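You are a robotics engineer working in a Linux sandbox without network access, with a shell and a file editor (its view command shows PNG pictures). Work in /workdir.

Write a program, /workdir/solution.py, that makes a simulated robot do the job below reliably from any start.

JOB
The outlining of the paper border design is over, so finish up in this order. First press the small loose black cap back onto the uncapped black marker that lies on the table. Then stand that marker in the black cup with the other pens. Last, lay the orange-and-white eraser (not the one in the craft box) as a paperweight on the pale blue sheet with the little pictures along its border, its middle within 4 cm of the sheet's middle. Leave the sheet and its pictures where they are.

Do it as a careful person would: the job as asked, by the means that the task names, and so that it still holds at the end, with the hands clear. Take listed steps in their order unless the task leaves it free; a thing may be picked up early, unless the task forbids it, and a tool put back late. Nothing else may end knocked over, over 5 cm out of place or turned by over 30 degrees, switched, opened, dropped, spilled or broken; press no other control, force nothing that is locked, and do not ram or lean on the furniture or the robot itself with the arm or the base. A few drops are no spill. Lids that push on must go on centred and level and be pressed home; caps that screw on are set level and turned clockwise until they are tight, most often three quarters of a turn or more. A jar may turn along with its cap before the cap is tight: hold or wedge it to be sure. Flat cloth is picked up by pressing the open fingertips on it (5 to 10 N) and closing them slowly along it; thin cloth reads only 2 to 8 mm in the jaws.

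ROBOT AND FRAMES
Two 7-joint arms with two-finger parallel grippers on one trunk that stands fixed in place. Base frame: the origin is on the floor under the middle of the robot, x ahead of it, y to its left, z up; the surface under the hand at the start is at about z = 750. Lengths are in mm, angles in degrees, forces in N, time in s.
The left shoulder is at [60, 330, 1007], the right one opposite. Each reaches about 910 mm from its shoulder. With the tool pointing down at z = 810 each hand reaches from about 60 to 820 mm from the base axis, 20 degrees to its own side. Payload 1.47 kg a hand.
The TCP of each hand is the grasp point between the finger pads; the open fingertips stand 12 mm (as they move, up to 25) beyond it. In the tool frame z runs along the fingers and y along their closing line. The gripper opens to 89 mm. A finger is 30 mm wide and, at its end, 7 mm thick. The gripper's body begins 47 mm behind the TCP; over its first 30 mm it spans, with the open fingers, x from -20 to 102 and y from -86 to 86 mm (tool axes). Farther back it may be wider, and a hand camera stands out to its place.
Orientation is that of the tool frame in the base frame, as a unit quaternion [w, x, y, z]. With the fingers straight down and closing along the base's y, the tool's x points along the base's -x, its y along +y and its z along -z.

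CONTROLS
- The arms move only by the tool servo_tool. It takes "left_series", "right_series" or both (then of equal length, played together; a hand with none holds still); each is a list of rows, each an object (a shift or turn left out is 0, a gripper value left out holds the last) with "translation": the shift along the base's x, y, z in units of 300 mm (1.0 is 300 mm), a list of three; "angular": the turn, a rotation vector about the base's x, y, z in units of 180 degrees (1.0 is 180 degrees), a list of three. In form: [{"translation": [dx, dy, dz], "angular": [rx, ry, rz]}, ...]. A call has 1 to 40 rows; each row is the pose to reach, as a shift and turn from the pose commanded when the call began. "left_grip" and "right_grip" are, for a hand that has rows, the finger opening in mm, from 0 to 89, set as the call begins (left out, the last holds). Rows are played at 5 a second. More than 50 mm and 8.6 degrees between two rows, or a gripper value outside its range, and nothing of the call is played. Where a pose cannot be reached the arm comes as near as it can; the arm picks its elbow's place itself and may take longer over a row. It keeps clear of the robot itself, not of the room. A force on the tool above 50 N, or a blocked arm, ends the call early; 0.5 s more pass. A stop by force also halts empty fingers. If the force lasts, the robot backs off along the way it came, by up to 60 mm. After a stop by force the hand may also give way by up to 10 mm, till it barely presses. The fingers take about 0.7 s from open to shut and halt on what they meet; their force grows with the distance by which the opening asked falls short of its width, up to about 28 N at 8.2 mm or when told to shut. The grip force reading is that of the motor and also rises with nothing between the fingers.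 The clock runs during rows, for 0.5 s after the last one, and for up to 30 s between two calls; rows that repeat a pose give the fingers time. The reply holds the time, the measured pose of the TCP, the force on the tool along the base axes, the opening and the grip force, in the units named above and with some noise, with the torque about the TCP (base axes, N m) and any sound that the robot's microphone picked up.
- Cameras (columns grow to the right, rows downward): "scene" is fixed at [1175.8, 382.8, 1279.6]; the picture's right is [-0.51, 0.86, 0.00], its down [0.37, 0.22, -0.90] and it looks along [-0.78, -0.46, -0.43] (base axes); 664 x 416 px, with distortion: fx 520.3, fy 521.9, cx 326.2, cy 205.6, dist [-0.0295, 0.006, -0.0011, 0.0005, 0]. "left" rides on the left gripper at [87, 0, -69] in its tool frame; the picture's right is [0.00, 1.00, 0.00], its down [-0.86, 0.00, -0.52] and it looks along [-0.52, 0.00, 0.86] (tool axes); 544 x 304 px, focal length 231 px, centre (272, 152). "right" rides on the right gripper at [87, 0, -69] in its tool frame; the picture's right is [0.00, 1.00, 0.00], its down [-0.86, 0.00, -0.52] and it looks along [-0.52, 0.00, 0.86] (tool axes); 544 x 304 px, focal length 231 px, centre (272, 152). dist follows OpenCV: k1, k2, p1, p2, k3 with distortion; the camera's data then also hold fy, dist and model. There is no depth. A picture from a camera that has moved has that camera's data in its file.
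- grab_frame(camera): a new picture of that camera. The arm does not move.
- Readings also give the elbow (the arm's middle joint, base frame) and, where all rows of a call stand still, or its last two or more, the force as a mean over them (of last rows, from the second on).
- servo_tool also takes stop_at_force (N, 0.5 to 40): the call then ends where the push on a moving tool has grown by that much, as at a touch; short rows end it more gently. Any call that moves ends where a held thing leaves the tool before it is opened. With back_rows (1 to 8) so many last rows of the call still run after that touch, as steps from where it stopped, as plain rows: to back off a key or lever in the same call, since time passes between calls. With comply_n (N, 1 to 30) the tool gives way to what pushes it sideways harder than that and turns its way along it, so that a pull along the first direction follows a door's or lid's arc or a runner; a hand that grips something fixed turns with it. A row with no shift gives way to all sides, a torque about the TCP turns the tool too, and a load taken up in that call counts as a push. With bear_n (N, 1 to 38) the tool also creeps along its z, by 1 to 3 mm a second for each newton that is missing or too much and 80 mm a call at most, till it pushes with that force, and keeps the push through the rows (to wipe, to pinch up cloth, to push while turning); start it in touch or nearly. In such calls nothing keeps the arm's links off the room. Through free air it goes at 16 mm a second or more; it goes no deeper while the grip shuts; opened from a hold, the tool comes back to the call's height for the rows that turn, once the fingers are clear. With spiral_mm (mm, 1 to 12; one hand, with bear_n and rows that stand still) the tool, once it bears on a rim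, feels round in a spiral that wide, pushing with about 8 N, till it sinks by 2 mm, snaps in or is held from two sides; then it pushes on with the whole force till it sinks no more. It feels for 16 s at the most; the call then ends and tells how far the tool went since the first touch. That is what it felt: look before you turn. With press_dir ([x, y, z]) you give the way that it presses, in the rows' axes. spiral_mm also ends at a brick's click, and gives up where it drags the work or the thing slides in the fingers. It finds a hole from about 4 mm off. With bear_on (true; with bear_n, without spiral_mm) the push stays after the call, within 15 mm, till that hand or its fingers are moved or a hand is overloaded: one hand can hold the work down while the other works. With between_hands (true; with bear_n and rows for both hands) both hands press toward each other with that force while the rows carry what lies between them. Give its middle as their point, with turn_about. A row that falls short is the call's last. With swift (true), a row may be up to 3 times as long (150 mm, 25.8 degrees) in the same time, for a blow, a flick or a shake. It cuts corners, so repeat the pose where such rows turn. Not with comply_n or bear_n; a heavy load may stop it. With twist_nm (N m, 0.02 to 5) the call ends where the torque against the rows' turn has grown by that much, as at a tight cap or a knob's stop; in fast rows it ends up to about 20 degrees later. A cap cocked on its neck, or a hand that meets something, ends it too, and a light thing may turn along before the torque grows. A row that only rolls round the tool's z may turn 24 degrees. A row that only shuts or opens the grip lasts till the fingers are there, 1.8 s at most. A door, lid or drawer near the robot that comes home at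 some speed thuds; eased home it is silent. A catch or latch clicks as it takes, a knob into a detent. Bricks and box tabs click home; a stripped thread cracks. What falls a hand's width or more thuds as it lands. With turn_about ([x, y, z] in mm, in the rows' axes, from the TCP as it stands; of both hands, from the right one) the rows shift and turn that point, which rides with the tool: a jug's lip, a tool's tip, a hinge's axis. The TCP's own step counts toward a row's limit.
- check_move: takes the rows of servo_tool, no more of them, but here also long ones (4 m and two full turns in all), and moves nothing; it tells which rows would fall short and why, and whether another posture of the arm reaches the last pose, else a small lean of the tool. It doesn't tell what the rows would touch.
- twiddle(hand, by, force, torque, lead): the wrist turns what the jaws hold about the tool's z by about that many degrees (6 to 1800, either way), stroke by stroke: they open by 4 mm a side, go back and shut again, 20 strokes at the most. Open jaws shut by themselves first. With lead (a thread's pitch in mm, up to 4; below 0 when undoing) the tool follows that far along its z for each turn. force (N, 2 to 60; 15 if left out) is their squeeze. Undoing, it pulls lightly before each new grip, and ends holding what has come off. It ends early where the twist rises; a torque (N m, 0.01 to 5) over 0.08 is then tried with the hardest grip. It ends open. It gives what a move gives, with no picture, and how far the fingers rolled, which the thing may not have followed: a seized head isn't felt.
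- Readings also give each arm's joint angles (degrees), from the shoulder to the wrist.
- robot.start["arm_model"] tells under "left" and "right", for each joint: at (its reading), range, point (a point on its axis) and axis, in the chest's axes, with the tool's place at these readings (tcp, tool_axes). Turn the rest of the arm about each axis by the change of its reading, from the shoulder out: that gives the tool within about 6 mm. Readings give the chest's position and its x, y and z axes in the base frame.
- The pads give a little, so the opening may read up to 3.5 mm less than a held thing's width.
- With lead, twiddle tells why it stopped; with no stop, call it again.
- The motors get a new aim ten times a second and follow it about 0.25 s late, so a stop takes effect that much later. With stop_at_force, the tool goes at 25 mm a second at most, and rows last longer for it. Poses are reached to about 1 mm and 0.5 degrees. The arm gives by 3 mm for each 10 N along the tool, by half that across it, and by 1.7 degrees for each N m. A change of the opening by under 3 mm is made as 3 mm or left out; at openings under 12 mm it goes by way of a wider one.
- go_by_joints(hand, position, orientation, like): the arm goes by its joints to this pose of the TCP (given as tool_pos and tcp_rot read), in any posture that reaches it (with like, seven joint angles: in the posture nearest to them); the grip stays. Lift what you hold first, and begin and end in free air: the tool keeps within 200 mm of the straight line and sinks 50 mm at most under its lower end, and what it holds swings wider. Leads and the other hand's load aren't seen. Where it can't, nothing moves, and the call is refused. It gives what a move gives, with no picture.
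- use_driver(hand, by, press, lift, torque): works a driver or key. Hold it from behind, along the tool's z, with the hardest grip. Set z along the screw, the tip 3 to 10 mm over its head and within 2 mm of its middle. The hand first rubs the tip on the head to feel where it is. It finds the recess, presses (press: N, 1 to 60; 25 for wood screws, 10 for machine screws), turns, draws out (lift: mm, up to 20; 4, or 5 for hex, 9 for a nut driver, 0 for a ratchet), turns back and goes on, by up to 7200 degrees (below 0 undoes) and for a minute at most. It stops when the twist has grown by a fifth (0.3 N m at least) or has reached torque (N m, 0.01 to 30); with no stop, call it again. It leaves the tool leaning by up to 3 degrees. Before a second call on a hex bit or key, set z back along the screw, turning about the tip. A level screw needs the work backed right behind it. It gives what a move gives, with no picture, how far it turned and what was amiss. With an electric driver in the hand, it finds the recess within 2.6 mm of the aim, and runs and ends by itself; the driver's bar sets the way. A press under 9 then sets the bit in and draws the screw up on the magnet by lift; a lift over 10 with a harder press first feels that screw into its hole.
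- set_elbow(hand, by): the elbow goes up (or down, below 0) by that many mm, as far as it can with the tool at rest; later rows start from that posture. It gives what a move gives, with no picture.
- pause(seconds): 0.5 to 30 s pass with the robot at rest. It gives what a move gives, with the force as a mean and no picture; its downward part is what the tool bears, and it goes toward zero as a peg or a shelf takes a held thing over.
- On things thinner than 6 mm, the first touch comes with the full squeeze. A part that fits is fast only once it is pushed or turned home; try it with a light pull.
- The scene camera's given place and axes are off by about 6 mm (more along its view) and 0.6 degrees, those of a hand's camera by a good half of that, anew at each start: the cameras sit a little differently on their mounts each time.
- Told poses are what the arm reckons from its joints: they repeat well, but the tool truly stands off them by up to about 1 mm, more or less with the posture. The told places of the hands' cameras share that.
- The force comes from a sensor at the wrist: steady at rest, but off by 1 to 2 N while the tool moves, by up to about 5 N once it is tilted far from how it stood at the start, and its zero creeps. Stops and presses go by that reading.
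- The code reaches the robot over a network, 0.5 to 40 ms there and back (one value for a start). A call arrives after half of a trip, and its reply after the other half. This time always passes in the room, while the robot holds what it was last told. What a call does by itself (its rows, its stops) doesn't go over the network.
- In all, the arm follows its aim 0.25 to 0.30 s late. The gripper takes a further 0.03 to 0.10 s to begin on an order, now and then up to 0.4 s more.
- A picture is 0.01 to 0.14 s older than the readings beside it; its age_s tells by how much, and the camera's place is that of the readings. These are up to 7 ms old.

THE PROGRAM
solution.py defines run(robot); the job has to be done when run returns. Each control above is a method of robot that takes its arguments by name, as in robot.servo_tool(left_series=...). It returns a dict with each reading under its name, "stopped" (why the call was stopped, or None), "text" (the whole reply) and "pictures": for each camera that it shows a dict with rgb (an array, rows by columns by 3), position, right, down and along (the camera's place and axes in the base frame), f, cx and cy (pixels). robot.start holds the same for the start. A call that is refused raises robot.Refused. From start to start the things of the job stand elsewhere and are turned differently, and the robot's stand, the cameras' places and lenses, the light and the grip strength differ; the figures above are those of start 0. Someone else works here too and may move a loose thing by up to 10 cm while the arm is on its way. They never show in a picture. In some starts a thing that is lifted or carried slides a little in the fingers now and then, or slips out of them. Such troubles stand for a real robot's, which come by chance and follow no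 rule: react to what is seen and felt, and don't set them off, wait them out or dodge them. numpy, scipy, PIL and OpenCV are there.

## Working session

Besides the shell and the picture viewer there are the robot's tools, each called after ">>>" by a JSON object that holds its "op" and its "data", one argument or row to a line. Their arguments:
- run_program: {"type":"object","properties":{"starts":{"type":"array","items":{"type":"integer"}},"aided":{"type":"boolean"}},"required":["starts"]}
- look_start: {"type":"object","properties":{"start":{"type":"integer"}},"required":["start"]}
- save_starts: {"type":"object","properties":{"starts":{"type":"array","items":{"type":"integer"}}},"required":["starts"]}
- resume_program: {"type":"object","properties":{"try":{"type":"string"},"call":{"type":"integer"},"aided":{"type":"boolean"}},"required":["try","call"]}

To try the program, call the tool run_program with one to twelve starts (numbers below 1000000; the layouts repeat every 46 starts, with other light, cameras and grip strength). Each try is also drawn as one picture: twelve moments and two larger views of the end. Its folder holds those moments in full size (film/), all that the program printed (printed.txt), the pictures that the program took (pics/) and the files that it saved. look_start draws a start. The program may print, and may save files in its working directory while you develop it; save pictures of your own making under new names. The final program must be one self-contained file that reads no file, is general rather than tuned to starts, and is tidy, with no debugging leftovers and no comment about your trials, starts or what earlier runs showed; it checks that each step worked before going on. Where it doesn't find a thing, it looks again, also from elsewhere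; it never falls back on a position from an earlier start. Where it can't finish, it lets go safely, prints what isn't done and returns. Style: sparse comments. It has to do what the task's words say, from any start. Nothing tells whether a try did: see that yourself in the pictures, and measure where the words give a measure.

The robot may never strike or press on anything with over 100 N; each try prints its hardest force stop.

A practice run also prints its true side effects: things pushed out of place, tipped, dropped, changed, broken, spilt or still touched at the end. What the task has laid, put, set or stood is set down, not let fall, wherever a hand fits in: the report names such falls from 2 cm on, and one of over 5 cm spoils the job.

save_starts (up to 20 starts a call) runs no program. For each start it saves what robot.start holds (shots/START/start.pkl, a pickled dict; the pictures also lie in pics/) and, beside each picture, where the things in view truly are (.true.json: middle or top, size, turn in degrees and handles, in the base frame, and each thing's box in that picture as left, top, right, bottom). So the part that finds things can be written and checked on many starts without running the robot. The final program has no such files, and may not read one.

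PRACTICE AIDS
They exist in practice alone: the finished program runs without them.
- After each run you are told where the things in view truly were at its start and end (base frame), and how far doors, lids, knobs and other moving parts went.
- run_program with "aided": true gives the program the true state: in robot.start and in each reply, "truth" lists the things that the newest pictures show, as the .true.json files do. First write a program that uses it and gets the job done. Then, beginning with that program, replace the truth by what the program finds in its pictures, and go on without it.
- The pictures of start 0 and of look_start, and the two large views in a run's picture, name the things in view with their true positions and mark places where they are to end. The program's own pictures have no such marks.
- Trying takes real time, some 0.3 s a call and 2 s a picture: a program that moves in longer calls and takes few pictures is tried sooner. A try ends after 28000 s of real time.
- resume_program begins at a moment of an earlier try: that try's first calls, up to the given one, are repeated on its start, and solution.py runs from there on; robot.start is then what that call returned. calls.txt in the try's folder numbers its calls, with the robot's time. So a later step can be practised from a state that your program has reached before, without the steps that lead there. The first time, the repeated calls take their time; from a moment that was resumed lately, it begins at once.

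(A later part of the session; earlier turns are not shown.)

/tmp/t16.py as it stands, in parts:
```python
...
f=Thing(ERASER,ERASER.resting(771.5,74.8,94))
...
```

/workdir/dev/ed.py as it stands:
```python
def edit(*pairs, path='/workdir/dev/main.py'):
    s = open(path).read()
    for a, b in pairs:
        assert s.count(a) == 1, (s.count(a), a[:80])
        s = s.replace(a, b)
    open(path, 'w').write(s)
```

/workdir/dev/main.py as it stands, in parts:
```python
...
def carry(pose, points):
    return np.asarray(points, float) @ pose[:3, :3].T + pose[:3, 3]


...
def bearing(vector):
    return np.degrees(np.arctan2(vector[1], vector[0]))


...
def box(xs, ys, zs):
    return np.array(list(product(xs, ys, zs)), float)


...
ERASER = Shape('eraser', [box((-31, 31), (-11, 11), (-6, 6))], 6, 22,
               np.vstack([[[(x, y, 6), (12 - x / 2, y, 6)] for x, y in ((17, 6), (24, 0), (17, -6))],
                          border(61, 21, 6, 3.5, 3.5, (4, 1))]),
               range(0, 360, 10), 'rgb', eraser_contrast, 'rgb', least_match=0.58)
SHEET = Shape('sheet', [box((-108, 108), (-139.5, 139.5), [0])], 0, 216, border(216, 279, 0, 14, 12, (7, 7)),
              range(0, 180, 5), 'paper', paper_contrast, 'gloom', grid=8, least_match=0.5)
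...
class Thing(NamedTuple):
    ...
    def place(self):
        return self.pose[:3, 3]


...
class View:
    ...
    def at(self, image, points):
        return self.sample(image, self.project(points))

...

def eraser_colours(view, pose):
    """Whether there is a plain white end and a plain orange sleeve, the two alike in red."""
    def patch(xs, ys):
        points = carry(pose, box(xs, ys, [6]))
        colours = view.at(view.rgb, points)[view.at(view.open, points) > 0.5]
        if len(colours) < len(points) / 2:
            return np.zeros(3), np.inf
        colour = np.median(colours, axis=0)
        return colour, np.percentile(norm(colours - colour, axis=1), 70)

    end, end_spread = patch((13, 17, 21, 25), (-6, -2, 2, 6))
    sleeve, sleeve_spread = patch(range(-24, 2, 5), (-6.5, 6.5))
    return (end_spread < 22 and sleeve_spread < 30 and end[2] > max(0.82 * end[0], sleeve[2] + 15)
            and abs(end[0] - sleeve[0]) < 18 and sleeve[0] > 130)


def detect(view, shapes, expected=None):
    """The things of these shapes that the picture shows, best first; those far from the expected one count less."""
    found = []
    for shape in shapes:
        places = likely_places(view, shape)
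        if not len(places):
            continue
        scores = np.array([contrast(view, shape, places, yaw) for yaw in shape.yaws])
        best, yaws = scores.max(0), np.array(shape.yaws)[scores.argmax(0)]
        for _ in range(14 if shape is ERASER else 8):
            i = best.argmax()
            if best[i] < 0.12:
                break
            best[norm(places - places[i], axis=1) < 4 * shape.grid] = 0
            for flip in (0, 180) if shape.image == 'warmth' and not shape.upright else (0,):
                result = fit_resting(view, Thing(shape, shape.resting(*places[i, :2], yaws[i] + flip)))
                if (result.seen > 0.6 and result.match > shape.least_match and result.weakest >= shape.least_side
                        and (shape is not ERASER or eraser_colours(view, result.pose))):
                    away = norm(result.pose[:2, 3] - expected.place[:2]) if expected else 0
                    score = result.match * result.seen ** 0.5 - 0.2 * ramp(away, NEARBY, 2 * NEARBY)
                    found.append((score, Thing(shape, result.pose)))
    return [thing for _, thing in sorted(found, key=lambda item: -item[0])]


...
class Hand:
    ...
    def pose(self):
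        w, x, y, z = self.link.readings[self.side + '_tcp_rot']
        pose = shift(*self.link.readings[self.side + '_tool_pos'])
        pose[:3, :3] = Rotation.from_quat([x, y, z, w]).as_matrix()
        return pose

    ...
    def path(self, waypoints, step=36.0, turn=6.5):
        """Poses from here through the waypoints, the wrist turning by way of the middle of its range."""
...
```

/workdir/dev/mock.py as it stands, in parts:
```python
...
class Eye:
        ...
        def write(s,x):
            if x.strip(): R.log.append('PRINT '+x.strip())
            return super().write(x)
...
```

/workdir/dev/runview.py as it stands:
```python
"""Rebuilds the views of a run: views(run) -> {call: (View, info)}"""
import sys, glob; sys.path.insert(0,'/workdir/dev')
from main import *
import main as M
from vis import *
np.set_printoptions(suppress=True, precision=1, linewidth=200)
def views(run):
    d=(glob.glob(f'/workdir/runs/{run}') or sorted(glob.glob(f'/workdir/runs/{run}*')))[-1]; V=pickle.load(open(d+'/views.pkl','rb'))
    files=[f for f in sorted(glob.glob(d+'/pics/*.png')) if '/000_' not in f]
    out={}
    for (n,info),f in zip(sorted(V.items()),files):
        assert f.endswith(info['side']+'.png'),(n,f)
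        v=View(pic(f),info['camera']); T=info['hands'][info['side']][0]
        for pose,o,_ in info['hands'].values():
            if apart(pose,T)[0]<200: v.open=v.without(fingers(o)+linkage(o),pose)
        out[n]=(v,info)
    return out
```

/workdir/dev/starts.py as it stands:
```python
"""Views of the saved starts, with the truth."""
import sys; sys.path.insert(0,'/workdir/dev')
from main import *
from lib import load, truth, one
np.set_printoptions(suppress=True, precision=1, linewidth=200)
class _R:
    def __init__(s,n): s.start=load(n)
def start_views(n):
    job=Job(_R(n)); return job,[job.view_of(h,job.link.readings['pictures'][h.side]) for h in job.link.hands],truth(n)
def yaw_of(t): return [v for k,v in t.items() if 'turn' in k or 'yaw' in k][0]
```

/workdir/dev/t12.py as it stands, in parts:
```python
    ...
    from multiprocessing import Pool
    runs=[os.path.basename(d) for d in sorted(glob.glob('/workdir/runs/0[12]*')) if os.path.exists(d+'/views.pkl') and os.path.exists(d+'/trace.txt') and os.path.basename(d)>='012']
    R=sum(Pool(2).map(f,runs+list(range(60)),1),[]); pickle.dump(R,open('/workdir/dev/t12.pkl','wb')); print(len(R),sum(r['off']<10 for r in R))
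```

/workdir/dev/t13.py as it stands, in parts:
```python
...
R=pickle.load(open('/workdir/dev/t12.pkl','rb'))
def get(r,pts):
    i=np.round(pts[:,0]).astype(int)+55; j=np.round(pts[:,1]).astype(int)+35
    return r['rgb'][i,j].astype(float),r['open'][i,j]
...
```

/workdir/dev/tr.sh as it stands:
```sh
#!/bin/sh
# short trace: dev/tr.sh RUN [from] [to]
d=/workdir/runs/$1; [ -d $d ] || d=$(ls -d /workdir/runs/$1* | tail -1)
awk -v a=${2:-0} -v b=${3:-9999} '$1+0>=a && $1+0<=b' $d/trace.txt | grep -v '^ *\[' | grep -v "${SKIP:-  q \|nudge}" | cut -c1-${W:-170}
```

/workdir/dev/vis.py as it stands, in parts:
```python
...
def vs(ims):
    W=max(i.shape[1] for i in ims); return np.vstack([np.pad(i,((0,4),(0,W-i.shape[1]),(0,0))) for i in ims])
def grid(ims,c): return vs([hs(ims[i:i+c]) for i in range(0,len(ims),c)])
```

View /workdir/pics/g.png

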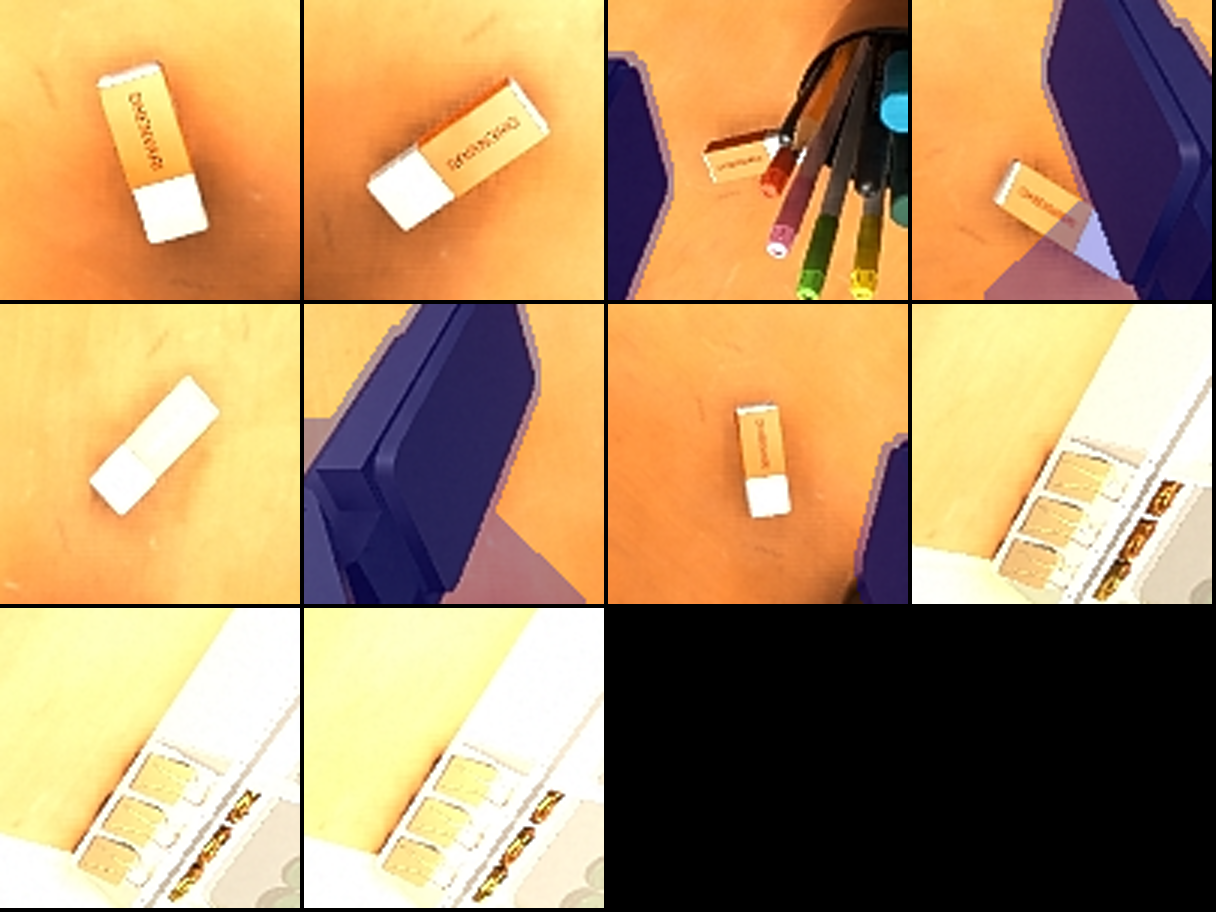

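```bash
cd /workdir && cat dev/t13.py; sed -i "s/os.path.basename(d)>='012'\]/os.path.basename(d)>='012' and os.path.basename(d)[:3] not in ('025','026','027','028')]/" dev/t12.py; time python3 dev/t12.py
```

```text
import pickle,numpy as np,cv2,sys; sys.path.insert(0,'/workdir/dev')
from numpy.linalg import norm
from vis import grid
from main import box,border,ramp
np.set_printoptions(suppress=True,precision=2,linewidth=200)
R=pickle.load(open('/workdir/dev/t12.pkl','rb'))
def get(r,pts):
    i=np.round(pts[:,0]).astype(int)+55; j=np.round(pts[:,1]).astype(int)+35
    return r['rgb'][i,j].astype(float),r['open'][i,j]
def feats(r):
    def patch(pts,share):
        c,o=get(r,pts); c=c[o]
        if len(c)<len(pts)/2: return np.ones(3),999
        m=np.median(c,0); return m,np.percentile(norm(c-m,axis=1),share)
    e,es=patch(box((13,17,21,25),(-6,-2,2,6),[6]),70); s,ss=patch(box(range(-24,2,5),(-6.5,6.5),[6]),70)
    a,as_=patch(border(61,21,-6,0,16,(5,2))[:,1],50)
    old=max(es,ss,as_-12)<33 and e[2]>max(.82*e[0],s[2]+15) and abs(e[0]-s[0])<28 and s[0]>max(a[0]-25,150)
    side=[np.median(norm(get(r,box(range(-24,2,5),[y],[6]))[0]-s,axis=1)) for y in (-15,15)]
    eside=[np.median(norm(get(r,box((13,17,21,25),[y],[6]))[0]-e,axis=1)) for y in (-16,16)]+[np.median(norm(get(r,box([36],(-6,-2,2,6),[6]))[0]-e,axis=1))]
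    return dict(old=old,es=es,ss=ss,as_=as_,ew=e[2]/e[0],eg=e[1]/e[0],dr=e[0]-s[0],db=e[2]-s[2],sr=s[0],sg=s[1]/s[0],sb=s[2]/s[0],ar=s[0]-a[0],side=min(side),eside=min(eside),eside2=sorted(eside)[1],match=r['match'],weakest=r['weakest'],dist=r['dist'],off=r['off'])
F=[feats(r) for r in R]; D={k:np.array([f[k] for f in F]) for k in F[0]}
def show(mask,n=96):
    ims=[cv2.resize(R[i]['rgb'][:,:,::-1],None,fx=.9,fy=.9) for i in np.nonzero(mask)[0][:n]]
    cv2.imwrite('/workdir/pics/g.png',grid(ims,18))
T=D['off']<7; N=D['off']>25; C=D['dist']<330
if __name__=='__main__':
    print(T.sum(),(T&C).sum(),N.sum(),(N&C).sum(),'old',(T&D['old']).sum(),(T&C&D['old']).sum(),(N&D['old']).sum(),(N&C&D['old']).sum())
    for k in D:
        if k!='old': print(k,'true close',np.percentile(D[k][T&C],[0,2,10,50,90,98,100]),'far',np.percentile(D[k][T&~C],[2,10,90,98]),'false',np.percentile(D[k][N],[10,50,90]))
    show(T&~D['old'])
1546 541
real	6m42.168s
user	13m8.069s
sys	0m5.586s
```

```bash
cd /workdir && cat > dev/t17.py <<'E'
import sys; sys.path.insert(0,'/workdir/dev')
from t13 import *
def more(r):
    xs=np.arange(-24,7,5.)
    c,o=get(r,box(xs,(-6.5,6.5),[6])); c=c.reshape(-1,2,3); o=o.reshape(-1,2)
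    d=norm(np.diff(c,axis=0),axis=2)[o[1:]&o[:-1]]
    rough=np.percentile(d,80) if len(d)>3 else 99
    X=np.repeat(xs,2)[o.ravel()]; cc=c.reshape(-1,3)[o.ravel()]
    lin=np.percentile(norm(cc-np.polynomial.polynomial.polyval(X,np.polynomial.polynomial.polyfit(X,cc,1)).T,axis=1),80) if len(X)>6 else 99
    return dict(rough=rough,lin=lin)
F2=[more(r) for r in R]; D.update({k:np.array([f[k] for f in F2]) for k in F2[0]})
d=type('d',(),D)
cur=(d.es<22)&(d.ss<30)&(d.ew>.82)&(d.db>15)&(abs(d.dr)<18)&(d.sr>130)
def rep(name,m): print(name,'true close',(T&C&m).sum(),'/',(T&C).sum(),'far',(T&~C&m).sum(),'/',(T&~C).sum(),'false close',(N&C&m).sum(),'far',(N&~C&m).sum(),'of',N.sum())
def showl(mask,n=108):
    ims=[]
    for i in np.nonzero(mask)[0][:n]:
        im=np.pad(R[i]['rgb'][:,:,::-1],((0,24),(0,0),(0,0))).copy()
        cv2.putText(im,f"{d.match[i]:.2f} {d.weakest[i]:.1f}",(0,121),0,.38,(255,255,255)); cv2.putText(im,f"{d.ss[i]:.0f} {d.rough[i]:.0f} {d.db[i]:.0f}",(0,133),0,.38,(255,255,255)); ims.append(im)
    cv2.imwrite('/workdir/pics/g.png',grid(ims,16))
if __name__=='__main__':
    rep('cur',cur)
    for k in ('es','ss','rough','lin','ew','db','dr','match','weakest'): print(k,'true close',np.percentile(D[k][T&C],[0,2,10,50,90,98,100]),'far',np.percentile(D[k][T&~C],[2,10,90,98]),'false',np.percentile(D[k][N],[2,10,50,90,98]))
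    print([(R[i]['run'],R[i]['k'],R[i]['place'][:2].round(),round(R[i]['dist'])) for i in np.nonzero(N&cur)[0]])
    print((T&~cur).sum()); 
    showl(N&cur); a=cv2.imread('pics/g.png'); showl(T&~cur); b=cv2.imread('pics/g.png')
    from vis import vs; cv2.imwrite('pics/g.png',vs([a,b]))
E
python3 dev/t17.py
```

```text
cur true close 221 / 242 far 267 / 285 false close 4 far 14 of 978
es true close [ 0.81  1.    1.23  2.69  7.22 22.88 84.21] far [ 1.    1.41  6.03 23.77] false [  3.03  11.42  42.77 100.67 159.09]
ss true close [  2.24   2.68   3.62   8.46  20.59 107.02 999.  ] far [  2.13   2.65   9.51 129.81] false [  4.11  19.26  60.52 121.69 164.56]
rough true close [ 1.88  3.26  4.64  7.47 16.1  54.15 79.54] far [ 2.82  3.58 16.1  63.81] false [  3.27  10.39  42.82 110.87 162.97]
lin true close [ 2.14  3.04  4.41  8.13 23.91 57.24 68.26] far [ 3.05  4.14 31.54 64.84] false [  5.55  28.35  65.86 121.56 161.6 ]
ew true close [0.17 0.44 0.9  0.99 1.01 1.04 1.05] far [0.28 0.92 1.01 1.04] false [0.28 0.5  0.8  1.23 2.5 ]
db true close [-161.5   -79.86   55.7   133.    174.95  195.09  253.5 ] far [-142.48   49.9   186.    197.66] false [-85.23 -42.    26.5  105.3  166.23]
dr true close [-18.    -9.36  -3.     0.     1.5    6.59 254.  ] far [-7.   -2.5   1.    4.16] false [-117.73  -53.95    3.     52.15  107.46]
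match true close [0.63 0.69 0.72 0.83 0.92 0.96 0.97] far [0.7  0.76 0.96 0.97] false [0.51 0.58 0.65 0.74 0.81]
weakest true close [0.   0.   0.01 0.62 0.89 0.92 0.96] far [0.   0.13 0.93 0.96] false [0.   0.01 0.33 0.54 0.66]
[('012_start0', 233, array([ 717., -236.]), 491), ('012_start0', 369, array([ 717., -236.]), 492), ('018_start1', 75, array([577.,  29.]), 350), ('018_start1', 97, array([578.,  27.]), 350), ('018_start1', 119, array([577.,  30.]), 349), ('018_start1', 141, array([576.,  29.]), 350), ('018_start1', 163, array([578.,  27.]), 350), ('018_start1', 185, array([577.,  27.]), 349), ('019_start14', 111, array([ 762., -233.]), 505), ('024_start18', 105, array([720.,  77.]), 328), ('029_start12', 141, array([ 591., -233.]), 377), ('029_start16', 99, array([772.,  75.]), 323), ('029_start16', 167, array([771.,  75.]), 327), ('029_start16', 170, array([771.,  75.]), 327), (11, 0, array([ 397., -215.]), 526), (43, 1, array([719.,  68.]), 607), (50, 0, array([723., 126.]), 650), (56, 0, array([726.,  74.]), 642)]
39
```

View /workdir/pics/g.png

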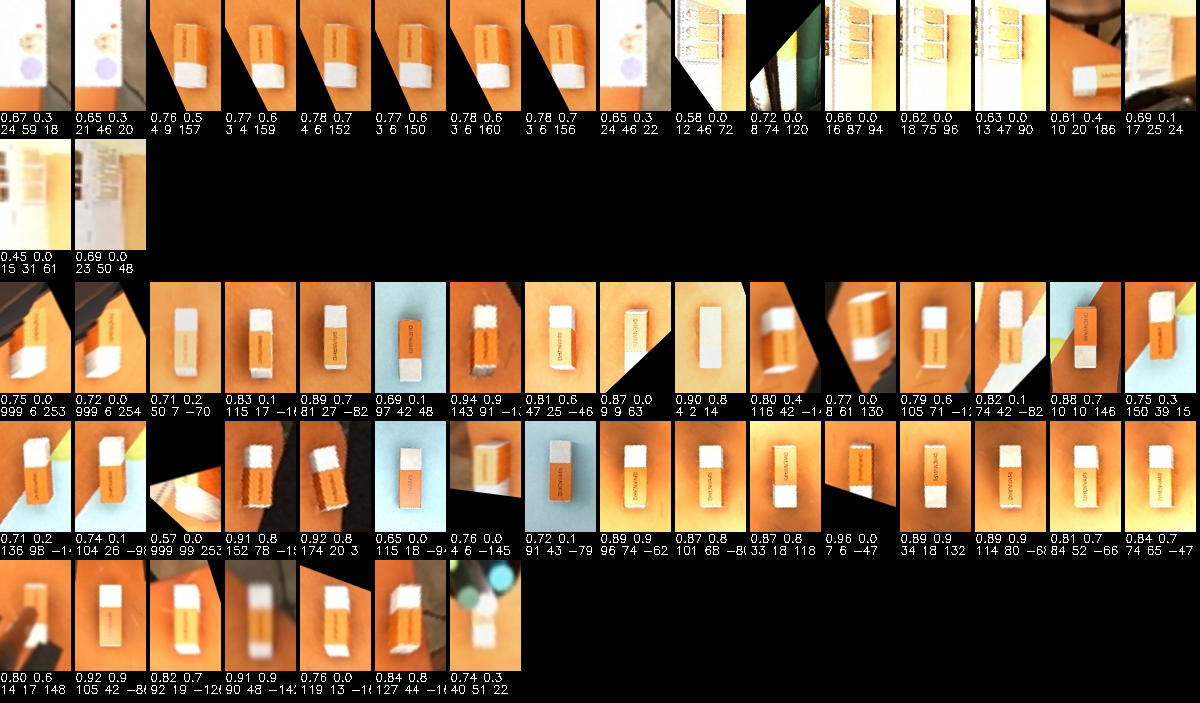

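```bash
cd /workdir && cat > /tmp/t18.py <<'E'
import sys; sys.path.insert(0,'/workdir/dev')
from t17 import *
import t17
moved=np.array([r['run']=='018_start1' and norm(r['place'][:2]-[577,28])<8 for r in R]); T|=moved; N&=~moved
up=d.db>0
T&=up
rep('cur',cur)
for ro in (22,26,30,36):
  for db in (8,15):
    m=(d.es<22)&(d.rough<ro)&(d.ew>.8)&(d.db>db)&(abs(d.dr)<22)&(d.sr>130)
    rep(f'ro{ro} db{db}',m); rep('   +ss60',m&(d.ss<60)); rep('   +strong',m&(d.ss<60)&((d.db>40)|(d.match>.8)))
m=(d.es<22)&(d.rough<30)&(d.ew>.8)&(d.db>8)&(abs(d.dr)<22)&(d.sr>130)
print([(R[i]['run'],R[i]['k'],R[i]['place'][:2].round(),round(R[i]['dist'])) for i in np.nonzero(N&m)[0]])
showl(N&m); a=cv2.imread('pics/g.png'); showl(T&~m); b=cv2.imread('pics/g.png')
from vis import vs; cv2.imwrite('pics/g.png',vs([a,b]))
for i in np.nonzero(T&~m)[0]: print(R[i]['run'],R[i]['k'],*[f'{k}{D[k][i]:.2f}' for k in ('es','rough','ew','db','dr','sr','dist')])
E
python3 /tmp/t18.py
```

```text
cur true close 221 / 229 far 273 / 279 false close 4 far 8 of 972
ro22 db8 true close 222 / 229 far 267 / 279 false close 0 far 14 of 972
   +ss60 true close 222 / 229 far 267 / 279 false close 0 far 12 of 972
   +strong true close 221 / 229 far 267 / 279 false close 0 far 7 of 972
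ro22 db15 true close 221 / 229 far 267 / 279 false close 0 far 11 of 972
   +ss60 true close 221 / 229 far 267 / 279 false close 0 far 10 of 972
   +strong true close 220 / 229 far 267 / 279 false close 0 far 7 of 972
ro26 db8 true close 223 / 229 far 268 / 279 false close 0 far 15 of 972
   +ss60 true close 223 / 229 far 268 / 279 false close 0 far 13 of 972
   +strong true close 222 / 229 far 268 / 279 false close 0 far 7 of 972
ro26 db15 true close 222 / 229 far 268 / 279 false close 0 far 12 of 972
   +ss60 true close 222 / 229 far 268 / 279 false close 0 far 11 of 972
   +strong true close 221 / 229 far 268 / 279 false close 0 far 7 of 972
ro30 db8 true close 223 / 229 far 269 / 279 false close 0 far 17 of 972
   +ss60 true close 223 / 229 far 269 / 279 false close 0 far 15 of 972
   +strong true close 222 / 229 far 269 / 279 false close 0 far 8 of 972
ro30 db15 true close 222 / 229 far 269 / 279 false close 0 far 14 of 972
   +ss60 true close 222 / 229 far 269 / 279 false close 0 far 13 of 972
   +strong true close 221 / 229 far 269 / 279 false close 0 far 8 of 972
ro36 db8 true close 223 / 229 far 271 / 279 false close 0 far 19 of 972
   +ss60 true close 223 / 229 far 271 / 279 false close 0 far 16 of 972
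   +strong true close 222 / 229 far 271 / 279 false close 0 far 9 of 972
ro36 db15 true close 222 / 229 far 271 / 279 false close 0 far 16 of 972
   +ss60 true close 222 / 229 far 271 / 279 false close 0 far 14 of 972
   +strong true close 221 / 229 far 271 / 279 false close 0 far 9 of 972
[('012_start0', 306, array([730.,  90.]), 497), ('018_start1', 75, array([568.,  36.]), 342), ('018_start1', 97, array([568.,  36.]), 341), ('018_start1', 163, array([568.,  36.]), 340), ('019_start23', 22, array([692., 364.]), 525), ('023_start33', 326, array([536., 307.]), 461), ('029_start16', 182, array([588., 372.]), 509), ('029_start21', 85, array([ 444., -236.]), 457), (2, 1, array([537., 345.]), 684), (11, 0, array([ 397., -215.]), 526), (11, 0, array([842., 146.]), 683), (35, 1, array([538., 341.]), 666), (43, 1, array([719.,  68.]), 607), (47, 1, array([541., 389.]), 703), (58, 1, array([ 634., -132.]), 538), (59, 1, array([668., 178.]), 654), (59, 1, array([694., 198.]), 681)]
012_start0 21 es1.22 rough42.16 ew1.00 db170.00 dr0.00 sr254.50 dist265.22
014_start0 21 es1.41 rough43.81 ew1.00 db170.00 dr1.00 sr254.00 dist265.51
015_start0 154 es1.41 rough6.13 ew1.00 db253.00 dr254.00 sr1.00 dist323.59
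015_start0 173 es1.50 rough6.21 ew1.00 db253.50 dr254.00 sr1.00 dist322.66
018_start3 155 es84.21 rough42.06 ew0.42 db48.00 dr-1.50 sr235.00 dist239.50
019_start44 201 es1.87 rough31.38 ew0.99 db191.00 dr3.00 sr252.00 dist442.87
023_start25 3 es45.86 rough9.28 ew1.01 db63.00 dr-2.00 sr251.00 dist254.52
023_start28 43 es45.68 rough61.36 ew0.91 db130.50 dr-3.00 sr253.00 dist352.89
023_start33 248 es46.31 rough39.39 ew0.34 db15.00 dr-15.50 sr254.00 dist506.88
024_start11 77 es2.12 rough99.00 ew1.00 db253.00 dr254.00 sr1.00 dist458.61
024_start18 115 es10.13 rough19.79 ew0.26 db3.00 dr9.50 sr237.50 dist429.02
029_start19 129 es23.49 rough16.81 ew0.95 db148.50 dr-0.50 sr254.50 dist439.50
029_start21 66 es2.18 rough69.03 ew0.95 db181.00 dr0.50 sr254.00 dist358.33
029_start21 101 es1.73 rough96.00 ew1.00 db185.50 dr0.00 sr254.00 dist358.67
55 1 es6.38 rough51.48 ew0.96 db21.50 dr4.50 sr244.50 dist570.87
59 0 es2.24 rough32.65 ew0.99 db131.50 dr0.00 sr255.00 dist669.95
```

View /workdir/pics/g.png

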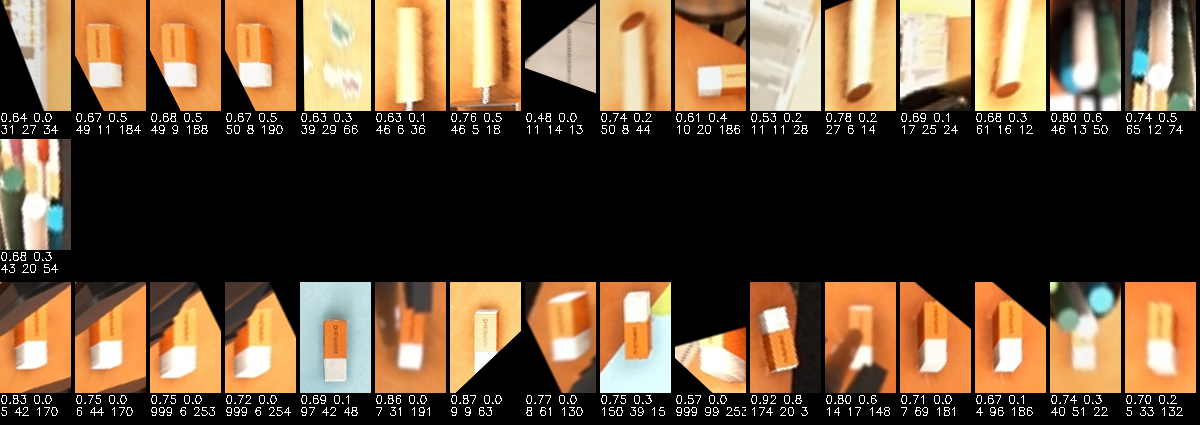

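```bash
cd /workdir && cat > /tmp/t18.py <<'E'
import sys; sys.path.insert(0,'/workdir/dev')
from t17 import *
moved=np.array([r['run']=='018_start1' and norm(r['place'][:2]-[577,28])<14 for r in R]); T|=moved; N&=~moved
T&=d.db>0
rep('cur',cur)
def rough(r,xs,ys,p):
    c,o=get(r,box(xs,ys,[6])); c[~o]=np.nan; c=c.reshape(len(xs),len(ys),3)
    st=np.concatenate([norm(np.diff(c,axis=a),axis=2).ravel() for a in (0,1)]); st=st[~np.isnan(st)]
    return np.percentile(st,p) if o.mean()>=.5 and len(st) else 999
for p in (70,80,90):
  sr=np.array([rough(r,range(-24,2,5),(-6.5,6.5),p) for r in R]); er=np.array([rough(r,(13,17,21,25),(-6,-2,2,6),p) for r in R])
  print(p,np.percentile(sr[T&C],[50,90,95,98]),np.percentile(er[T&C],[50,90,95,98]))
  for ro in (18,22,26,30):
    m=(er<ro)&(sr<ro)&(d.ew>.8)&(d.db>10)&(abs(d.dr)<22)&(d.sr>130)
    rep(f'p{p} ro{ro}',m)
    if (p,ro)==(80,24) or (p,ro)==(80,26): M=m; SR,ER=sr,er
m=M
print([(R[i]['run'],R[i]['k'],R[i]['place'][:2].round(),round(R[i]['dist']),R[i]['match'].round(2)) for i in np.nonzero(N&m)[0]])
print([(R[i]['k'],SR[i].round(),ER[i].round(),m[i]) for i in range(len(R)) if R[i]['run']=='029_start16' and T[i]])
showl(N&m); a=cv2.imread('pics/g.png'); showl(T&~m); b=cv2.imread('pics/g.png')
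from vis import vs; cv2.imwrite('pics/g.png',vs([a,b]))
E
python3 /tmp/t18.py
```

```text
cur true close 221 / 229 far 273 / 282 false close 4 far 8 of 969
70 [ 7.27 14.68 17.99 23.86] [3.33 7.07 8.25 9.29]
p70 ro18 true close 215 / 229 far 271 / 282 false close 1 far 5 of 969
p70 ro22 true close 220 / 229 far 272 / 282 false close 1 far 9 of 969
p70 ro26 true close 224 / 229 far 272 / 282 false close 3 far 9 of 969
p70 ro30 true close 225 / 229 far 273 / 282 false close 4 far 11 of 969
80 [ 8.54 18.03 21.83 30.07] [ 4.05  8.56  9.73 11.27]
p80 ro18 true close 205 / 229 far 271 / 282 false close 0 far 1 of 969
p80 ro22 true close 217 / 229 far 271 / 282 false close 0 far 3 of 969
p80 ro26 true close 220 / 229 far 272 / 282 false close 1 far 4 of 969
p80 ro30 true close 223 / 229 far 272 / 282 false close 1 far 6 of 969
90 [10.05 21.44 26.05 32.97] [ 5.04 10.68 11.94 15.4 ]
p90 ro18 true close 193 / 229 far 262 / 282 false close 0 far 0 of 969
p90 ro22 true close 205 / 229 far 267 / 282 false close 0 far 1 of 969
p90 ro26 true close 216 / 229 far 267 / 282 false close 0 far 3 of 969
p90 ro30 true close 221 / 229 far 268 / 282 false close 0 far 3 of 969
[('029_start12', 141, array([ 591., -233.]), 377, np.float64(0.72)), ('029_start16', 170, array([771.,  75.]), 327, np.float64(0.63)), ('029_start21', 85, array([ 444., -236.]), 457, np.float64(0.48)), (11, 0, array([842., 146.]), 683, np.float64(0.53)), (50, 0, array([723., 126.]), 650, np.float64(0.45))]
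[(90, np.float64(7.0), np.float64(2.0), np.True_), (99, np.float64(18.0), np.float64(2.0), np.True_), (102, np.float64(14.0), np.float64(2.0), np.True_), (105, np.float64(7.0), np.float64(2.0), np.True_), (114, np.float64(3.0), np.float64(2.0), np.True_), (135, np.float64(18.0), np.float64(8.0), np.True_), (138, np.float64(10.0), np.float64(2.0), np.True_), (160, np.float64(4.0), np.float64(2.0), np.True_), (173, np.float64(12.0), np.float64(2.0), np.True_), (182, np.float64(5.0), np.float64(2.0), np.True_), (186, np.float64(5.0), np.float64(2.0), np.True_), (190, np.float64(5.0), np.float64(2.0), np.True_)]
```

```bash
cd /workdir && cat > /tmp/t19.py <<'E'
import sys; sys.path.insert(0,'/workdir/dev')
from t17 import *
moved=np.array([r['run']=='018_start1' and norm(r['place'][:2]-[577,28])<14 for r in R]); T|=moved; N&=~moved
for a,b in ((.8,.6),(.82,.65),(.85,.7),(.87,.75)):
    m=(d.match>a)&(d.weakest>b); rep(f'{a} {b}',m); rep('  bright',m&(d.sr>130)&(d.sr+d.dr>130))
m=(d.match>.8)&(d.weakest>.6)
print([(R[i]['run'],R[i]['k'],R[i]['place'][:2].round(),round(R[i]['dist']),R[i]['match'].round(2)) for i in np.nonzero(N&m)[0]])
E
python3 /tmp/t19.py
```

```text
0.8 0.6 true close 121 / 242 far 197 / 294 false close 0 far 16 of 969
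  bright true close 121 / 242 far 197 / 294 false close 0 far 13 of 969
0.82 0.65 true close 100 / 242 far 184 / 294 false close 0 far 11 of 969
  bright true close 100 / 242 far 184 / 294 false close 0 far 9 of 969
0.85 0.7 true close 86 / 242 far 166 / 294 false close 0 far 4 of 969
  bright true close 86 / 242 far 166 / 294 false close 0 far 4 of 969
0.87 0.75 true close 67 / 242 far 150 / 294 false close 0 far 2 of 969
  bright true close 67 / 242 far 150 / 294 false close 0 far 2 of 969
[('019_start39', 104, array([745., 109.]), 430, np.float64(0.85)), ('023_start33', 268, array([533., 380.]), 424, np.float64(0.82)), (0, 1, array([652., -53.]), 592, np.float64(0.82)), (2, 0, array([697., -12.]), 612, np.float64(0.85)), (2, 0, array([697., -11.]), 612, np.float64(0.85)), (6, 0, array([912., 394.]), 722, np.float64(0.83)), (13, 0, array([729.,  50.]), 563, np.float64(0.81)), (13, 0, array([696.,  60.]), 538, np.float64(0.83)), (13, 1, array([659., 177.]), 702, np.float64(0.9)), (17, 1, array([ 797., -117.]), 719, np.float64(0.89)), (19, 1, array([661.,  -5.]), 618, np.float64(0.85)), (24, 0, array([709.,  60.]), 623, np.float64(0.9)), (42, 1, array([663., 137.]), 644, np.float64(0.81)), (44, 1, array([672., 267.]), 678, np.float64(0.82)), (46, 1, array([656., -64.]), 606, np.float64(0.81)), (49, 0, array([673.,  39.]), 604, np.float64(0.85))]
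```

```bash
cd /workdir && cat > /tmp/e.py <<'E'
import sys; sys.path.insert(0,'dev')
from ed import edit
s=open('dev/main.py').read()
a=s.index("def eraser_colours(view, pose):"); b=s.index("def detect(view, shapes")
s=s[:a]+'''def eraser_colours(view, pose):
    """Whether there is a white end and an orange sleeve, alike in red, and each plain but for glare."""
    def patch(xs, ys):
        points = carry(pose, box(xs, ys, [6])).reshape(len(xs), len(ys), 3)
        colours = np.where(view.at(view.open, points)[..., None] > 0.5, view.at(view.rgb, points), np.nan)
        steps = np.concatenate([norm(np.diff(colours, axis=k), axis=2).ravel() for k in (0, 1)])
        if np.isnan(steps).mean() > 0.6 or np.nanpercentile(steps, 90) > 30:
            return np.zeros(3)
        return np.nanmedian(colours, axis=(0, 1))

    end, sleeve = patch((13, 17, 21, 25), (-6, -2, 2, 6)), patch(range(-24, 2, 5), (-6.5, 6.5))
    return sleeve[0] > 130 and abs(end[0] - sleeve[0]) < 22 and end[2] > max(0.8 * end[0], sleeve[2] + 10)


'''+s[b:]
s=s.replace("for flip in (0, 180) if shape.image == 'warmth' and not shape.upright else (0,):","for flip in (0,) if shape.upright or shape is SHEET else (0, 180):")
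open('dev/main.py','w').write(s)
E
python3 /tmp/e.py; cat > /tmp/t16.py <<'E'
import sys,time; sys.path.insert(0,'dev')
from runview import *
V=views('029_start16')
for k in V:
    if k>=96: t=time.process_time(); print(k,[(f.place[:2].round().tolist(),round(bearing(f.pose[:3,0]))) for f in detect(V[k][0],[ERASER])][:3],round(time.process_time()-t,1))
E
python3 /tmp/t16.py; cat dev/t6.py; time python3 dev/t6.py | tail -30 | cut -c1-200
```

```text
96 [([564.0, 30.0], -128), ([564.0, 30.0], -128)] 0.7
99 [([563.0, 30.0], -129), ([563.0, 30.0], -129)] 1.2
102 [([563.0, 30.0], -129)] 1.8
105 [([563.0, 29.0], -128)] 0.8
108 [] 2.4
114 [([562.0, 30.0], -129)] 0.7
117 [] 1.8
120 [] 0.2
123 [] 2.4
126 [] 1.5
129 [] 1.3
132 [] 1.3
135 [([563.0, 30.0], -129), ([563.0, 30.0], -129)] 0.9
138 [([563.0, 31.0], -128)] 1.6
141 [] 1.6
145 [] 2.1
148 [] 0.7
151 [] 1.7
154 [] 0.5
157 [] 2.4
160 [([563.0, 28.0], -128)] 2.4
163 [] 1.5
167 [([563.0, 30.0], -129)] 1.1
170 [([563.0, 30.0], -129)] 1.2
173 [([563.0, 29.0], -129), ([563.0, 29.0], -129), ([562.0, 27.0], -129)] 2.0
176 [] 1.2
179 [] 2.3
182 [([564.0, 28.0], -130)] 1.3
186 [([563.0, 29.0], -128)] 1.3
190 [([562.0, 28.0], -129)] 0.9
193 [] 2.4
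196 [] 1.7
199 [] 0.9
import sys,time; sys.path.insert(0,'dev')
from starts import *
def f(n):
    job,vs_,T=start_views(n); out=[]
    for name,key,sh in (('eraser','eraser',ERASER),('sheet','border sheet',SHEET)):
        e=one(T,key)
        for v,h in zip(vs_,'LR'):
            t=time.process_time(); found=detect(v,[sh]); t=time.process_time()-t
            vis=e is not None and fit_resting(v,Thing(sh,sh.resting(*e['centre'][:2],yaw_of(e) if sh is ERASER else 4))).seen>.9
            err=[round(norm(x.place[:2]-e['centre'][:2])) if e else 999 for x in found]
            out.append((name,n,h,vis,err,t))
    return out
if __name__=='__main__':
    from multiprocessing import Pool
    R=sum(Pool(2).map(f,range(60)),[])
    for name in ('eraser','sheet'):
        r=[x for x in R if x[0]==name]
        print(name,'visible',sum(x[3] for x in r),'t',max(x[5] for x in r),'errs',np.percentile([x[4][0] for x in r if x[4] and x[4][0]<25],[50,90,100]))
        print(' missed',[x[1:3] for x in r if x[3] and not x[4]])
        print(' wrong first',[(x[1],x[2],int(x[3]),x[4]) for x in r if x[4] and x[4][0]>=25])
        print(' false later',[(x[1],x[2],x[4]) for x in r if x[4] and x[4][0]<25 and max(x[4])>25][:12])
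eraser visible 99 t 3.058456351000004 errs [3.  4.3 8. ]
 missed [(9, 'R'), (46, 'L'), (55, 'R')]
 wrong first [(50, 'L', 0, [544])]
 false later []
sheet visible 54 t 2.2559454150000136 errs [ 4.  7. 17.]
 missed [(53, 'R')]
 wrong first [(5, 'R', 1, [50, 6, 6, 6, 6]), (6, 'L', 0, [176]), (20, 'L', 0, [35, 10]), (26, 'L', 0, [174, 174]), (32, 'L', 0, [33]), (41, 'L', 0, [174]), (46, 'L', 0, [171, 4, 4, 130]), (53, 'L', 0,
 false later [(0, 'L', [3, 171]), (7, 'R', [5, 5, 5, 68]), (9, 'R', [5, 5, 5, 5, 39, 48]), (10, 'R', [4, 4, 4, 47, 73]), (12, 'R', [7, 48, 7]), (13, 'L', [4, 4, 4, 41]), (13, 'R', [2, 2, 45]), (16, 'R
real	4m15.782s
user	6m59.514s
sys	0m55.793s
```

```bash
cd /workdir && SKIP='  q \|check:' sh dev/tr.sh 029_start19 85 175 | cut -c1-170;  SKIP='  q \|check:' sh dev/tr.sh 029_start12 85 150 | cut -c1-170; SKIP='  q \|check:' sh dev/tr.sh 029_start21 0 22 | cut -c1-170
```

```text
 85   nudge right [ 0.  -0.  -1.2] F [ 3.9 -2.4 -0.9] 
 87 > measure_marker 
 90   fit_held (view89 view90) <CAPPED [402.3 141.4 857. ] y-96> ok d [ 1.2 -0.1  0.1] [ 0.  -0.6 -0. ] 0.56 0.77
 90 > press_home [[402.4 141.1 858.1] h-95 l71]
 93   nudge right [0. 0. 0.] F [ 0.1 -0.1 -0. ] 
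 94   nudge right [ 0. -0.  3.] F [ 0.1  0.  -0. ] 
 95   nudge right [0. 0. 3.] F [-0.   0.1  0.2] 
 96   nudge right [-0.   0.1  3. ] F [0.1 0.2 0. ] 
 97   nudge right [0.  0.1 3. ] F [0.  0.1 0.1] 
 98   nudge right [-0.   0.1  3. ] F [0. 0. 0.] 
 99   nudge right [-0.  0.  3.] F [ 0.  -0.1  0.1] 
100   nudge right [-0.  0.  3.] F [ 0.1 -0.1 -0.6] 
101   nudge right [-0.  0.  3.] F [-0.2 -0.2 -3.7] 
102   nudge right [-0.1 -0.   3. ] F [-0.8  0.2 -6.9] 
103   nudge right [-0.3  0.2  3. ] F [-1.   0.6 -9.9] 
104   nudge right [-0.4  0.3  3. ] F [ -1.3   0.6 -12.5] 
105   nudge right [-0.5  0.3  3. ] F [ -1.2   0.8 -15.1] 
106   nudge right [-0.5  0.4  3. ] F [ -1.5   0.8 -17.5] 
107   nudge right [-0.6  0.5  3. ] F [ -1.6   0.4 -20.2] 
108   nudge right [-0.7  0.4  3. ] F [ -1.5   0.2 -22.8] 
109   stopped: None snap
109   nudge right [-0.7  0.3  3. ] F [ -1.9   0.7 -24.7] snap
110   nudge right [  0.   -0.2 -10. ] F [ -0.6   0.2 -15.8] 
111   nudge right [ 0.  -0.1 -8.6] F [ 1.6 -1.1 -8. ] 
112   nudge right [ 0.  -0.  -4.4] F [ 2.  -1.8 -3.7] 
113   nudge right [-0. -0. -2.] F [ 1.  -0.8 -1.7] 
114   nudge right [-0.  -0.  -0.9] F [ 0.7 -0.5 -1.2] 
115 > measure_marker 
118   fit_held (view117 view118) <CAPPED [402.  140.5 858.4] y-96> ok d [-1.2  0.1 -0.6] [0.  1.  0.1] 0.55 0.80
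118 > hand_over [[402.  141.3 857.4] h-95 l73]
120   nudge right [0. 0. 0.] F [-0.1 -0.1  0.2] 
122   nudge right [ 1.1 -0.  -2.3] F [-1.8 -0.8  3.2] 
123   nudge right [-1.1  0.   2.3] F [-0.5 -0.1  0.1] 
126 > stand_in_cup 
128   travel right [[ 496.   -91.1 1089.8] h29 l25] = True
129   spot view129 cup = (<CUP [590.8 -36.6 795. ] y0> <CUP [590.9 -36.5 795. ] y0>)
129   fit_held (view129) <CAPPED [ 499.   -89.7 1006.4] y-126> ok d [-3.3 -0.  -0.5] [ 0.  -0.3 -0. ] 0.68 0.81
131   travel right [[ 550.1  -58.6 1092.1] h29 l25] = True
132   spot view132 cup = (<CUP [590.9 -36.2 795. ] y0> <CUP [590.9 -36.2 795. ] y0> +1)
132   fit_held (view132) <CAPPED [ 553.6  -56.3 1005.7] y-155> ok d [-2.3  0.  -0.9] [-0.   0.5  0.1] 0.68 0.93
132   free_spot view132 <CUP [590.9 -36.2 795. ] y0> = [596.7 -34.8 795. ]
134   travel right [[ 594.4  -36.1 1093.5] h29 l25] = True
135   feel right [[594.4 -36.1 926.5] h29 l25] = False
136   feel right [[594.4 -36.1 898.5] h29 l25] = True
138 > marker_in_cup 
140   travel right [[ 632.6  -12.8 1018.9] h29 l10] 89 = True
141   spot view141 marker = ()
141   spot view141 cap = ()
141 > locate right sheet
143   travel right [[ 787.4 -122.2  974. ] h16 l34] 89 = True
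144   spot view144 sheet = (<SHEET [ 838.4 -104.3  750. ] y4> <SHEET [ 840.2 -135.2  750. ] y4>)
144 > locate right eraser
146   travel right [[ 486.9 -104.   895.9] h28 l10] 89 = True
147   spot view147 eraser = (<ERASER [ 477.2 -107.6  756. ] y-120> <ERASER [ 477.2 -107.6  756. ] y-120>)
149   travel right [[ 457.4 -142.   842.3] h60 l22] 44 ([[ 467.7 -124.1  781.3] h60 l22]) = True
150   spot view150 eraser = ()
150 > take right <ERASER [ 475.9 -108.8  756. ] y-120> <G c6.1 [[ 466.3 -125.3  781.3] h60 l22] w22>
152   feel right [[ 466.3 -125.3  789.3] h60 l22] = False
153   feel right [[ 466.3 -125.3  772.9] h60 l22] = True
154   nudge right [ 1.   0.  -2.4] F [ 0.  -0.1  0.2] 
157 > put_down right ((4.2 [[ 814.4 -120.3  756. ] h0 l0]) (4.2 [[ 814.4 -120.3  756. ] h15 l0]) +1078)
160   travel right [[ 820.2 -109.5  845. ] h15 l22] = True
161   feel right [[ 820.2 -109.5  790. ] h15 l22] = False
162   feel right [[ 820.2 -109.5  772. ] h15 l22] = True
164 > locate right sheet
167   travel right [[ 792.8 -117.2  974. ] h16 l34] 89 = True
168   spot view168 sheet = (<SHEET [ 837.  -101.5  750. ] y2> <SHEET [ 837.  -101.5  750. ] y2> +1)
168 > locate right eraser
170   travel right [[ 797.1 -115.9  890.1] h16 l34] 89 = True
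171   spot view171 eraser = (<ERASER [ 837.3 -102.6  756. ] y-167>)
171 > park left
173   travel left [[ 430.  400. 1030.] h11 l0] = True
173 > park right
175   travel right [[ 430. -400. 1030.] h-11 l0] = True
 85   nudge right [-0.4  0.4  3. ] F [ -2.    0.5 -21.8] 
 86   nudge right [-0.6  0.5  3. ] F [ -2.3   0.4 -24.5] 
 87   stopped: None snap
 87   nudge right [-0.7  0.5  3. ] F [ -2.7   0.7 -26.4] snap
 88   nudge right [  0.1  -0.1 -10. ] F [ -0.7  -0.2 -18.1] 
 89   nudge right [ 0.1 -0.1 -9.7] F [ 1.  -2.3 -8.7] 
 90   nudge right [ 0.  -0.  -4.6] F [ 1.8 -2.6 -4. ] 
 91   nudge right [ 0. -0. -2.] F [ 1.  -1.9 -2.5] 
 92   nudge right [ 0.  -0.  -1.2] F [ 0.3 -1.1 -1.2] 
 93 > measure_marker 
 96   fit_held (view95 view96) <CAPPED [401.3 200.4 858.4] y-96> ok d [-1.3 -0.1 -0.2] [-0.   0.7 -0.1] 0.55 0.84
 96 > hand_over [[401.4 200.8 857.1] h-95 l72]
 98   nudge right [0. 0. 0.] F [ 0.  -0.2  0.1] 
100   nudge right [ 1.1  0.  -2.3] F [-0.9 -0.3  2.4] 
101   nudge right [-1.   0.   2.3] F [-0.1 -0.3  0. ] 
104 > stand_in_cup 
106   travel right [[ 463.6 -166.4 1090. ] h22 l25] = True
107   spot view107 cup = (<CUP [ 554.9 -129.3  795. ] y0>)
107   fit_held (view107) <CAPPED [ 467.4 -166.1 1006.3] y-179> ok d [-0.4  0.  -0.3] [ 0.  -0.2 -0.1] 0.61 0.79
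109   travel right [[ 512.7 -146.6 1090.1] h22 l25] = True
110   spot view110 cup = (<CUP [ 554.1 -130.1  795. ] y0>)
110   fit_held (view110) <CAPPED [ 515.6 -145.2 1005.7] y101> ok d [2.  0.1 0.8] [ 0.  -0.2  0.1] 0.58 0.86
110   free_spot view110 <CUP [ 554.1 -130.1  795. ] y0> = [ 559.2 -126.9  795. ]
112   travel right [[ 555.8 -128.2 1088.6] h22 l25] = True
113   feel right [[ 555.8 -128.2  921.6] h22 l25] = False
114   feel right [[ 555.8 -128.2  893.6] h22 l25] = True
116 > marker_in_cup 
118   travel right [[ 600.2 -111.5 1020.4] h22 l10] 89 = True
119   spot view119 marker = ()
119   spot view119 cap = ()
119 > locate right sheet
122   travel right [[754.3 -63.3 976.1] h21 l34] 89 = True
123   spot view123 sheet = (<SHEET [786.1 -57.9 750. ] y4> <SHEET [785.4 -48.7 750. ] y4>)
123 > locate right eraser
125   travel right [[444.5   9.2 897.4] h41 l10] 89 = True
126   spot view126 eraser = (<ERASER [429.2  -3.9 756. ] y66> <ERASER [429.2  -3.9 756. ] y66>)
128   travel right [[424.2 -15.1 843.6] h66 l15] 44 ([[430.   -2.1 780.5] h66 l15]) = True
129   spot view129 eraser = (<ERASER [429.   -3.9 756. ] y66>)
129 > take right <ERASER [429.   -3.9 756. ] y66> <G c3.3 [[429.8  -2.1 780.5] h66 l15] w22>
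131   feel right [[429.8  -2.1 788.5] h66 l15] = False
132   feel right [[429.8  -2.1 772. ] h66 l15] = True
133   nudge right [ 0.7  0.  -2.6] F [-0.1 -0.3  0.2] 
135 !! take the fingers did not get round the eraser
135 > locate right sheet
137   travel right [[742.8 -74.2 976.1] h21 l34] 89 = True
138   spot view138 sheet = (<SHEET [786.7 -58.8 750. ] y4> <SHEET [786.7 -58.8 750. ] y4>)
138 > locate right eraser
140   travel right [[442.    7.4 897.4] h41 l10] 89 = True
141   spot view141 eraser = (<ERASER [448.7 -58.5 756. ] y69> <ERASER [448.7 -58.4 756. ] y69>)
141 > park right array(46, 4)
143   travel right [[ 430. -400. 1030.] h-11 l0] = True
145   travel left [[466.4 -12.7 839.3] h-111 l30] 44 ([[456.5 -38.4 781.6] h-111 l30]) = True
146   spot view146 eraser = (<ERASER [447.6 -57.  756. ] y68>)
146 > take left <ERASER [447.6 -57.  756. ] y68> <G c4.1 [[455.5 -37.  781.6] h-112 l30] w22>
148   feel left [[455.5 -37.  789.6] h-112 l30] = False
149   feel left [[455.5 -37.  773.3] h-112 l30] = True
150   nudge left [ 1.3 -0.  -2.2] F [ 0.  -0.   0.2] 
  0   spot view marker = (<BARE [387.1 280.5 755.5] y-0> <BARE [387.6 280.5 755.5] y-0> +17)
  0   spot view cap = (<STANDING_CAP [397.7  98.7 767. ] y0> <LYING_CAP [ 660.3 -105.7  756.2] y-158> +7)
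  0   spot view cup = (<CUP [ 590.8 -148.8  795. ] y0> <CUP [ 590.5 -148.8  795. ] y0> +1)
  0   spot view eraser = (<ERASER [397.8 -79.8 756. ] y83> <ERASER [533.6 397.2 756. ] y102>)
  0   spot view sheet = (<SHEET [786.2 -53.2 750. ] y5> <SHEET [786.2 -54.3 750. ] y5> +1)
  0 > locate left marker
  2   travel left [[399.3 280.8 899.7] h-9 l10] 89 = True
  3   spot view3 marker = (<BARE [385.2 281.5 755.5] y-0> <BARE [385.3 281.5 755.5] y-0> +20)
  5   travel left [[397.2 281.4 840.7] h-0 l0] 33 ([[397.2 281.4 775.7] h-0 l0]) = True
  6   spot view6 marker = (<BARE [385.  281.1 755.5] y-0> <BARE [385.  281.1 755.5] y-0> +18)
  6 > take left <BARE [385.  281.1 755.5] y-0> <G c0.0 [[397.  281.  775.7] h-0 l0] w11>
  8   feel left [[397.  281.  783.7] h-0 l0] = False
  9   feel left [[397.  281.  768.3] h-0 l0] = True
 10   nudge left [-0.  -0.  -0.9] F [-0.2 -0.   0.1] 
 12 !! take the fingers did not get round the marker
 12 > locate left marker
 14   travel left [[397.2 281.3 899.7] h-9 l10] 89 = True
 15   spot view15 marker = (<BARE [331.9 272.5 755.5] y2> <BARE [331.6 272.4 755.5] y2> +22)
 17   travel left [[343.9 272.8 840.7] h2 l0] 33 ([[343.9 272.8 775.7] h2 l0]) = True
 18   spot view18 marker = (<BARE [331.7 271.9 755.5] y2> <BARE [331.7 271.9 755.5] y2> +16)
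 18 > take left <BARE [331.7 271.9 755.5] y2> <G c0.0 [[343.7 272.3 775.7] h2 l0] w11>
 20   feel left [[343.7 272.3 783.7] h2 l0] = False
 21   feel left [[343.7 272.3 768.3] h2 l0] = True
 22   nudge left [ 0.  -0.  -0.9] F [-0.1 -0.1  0.1] 
```

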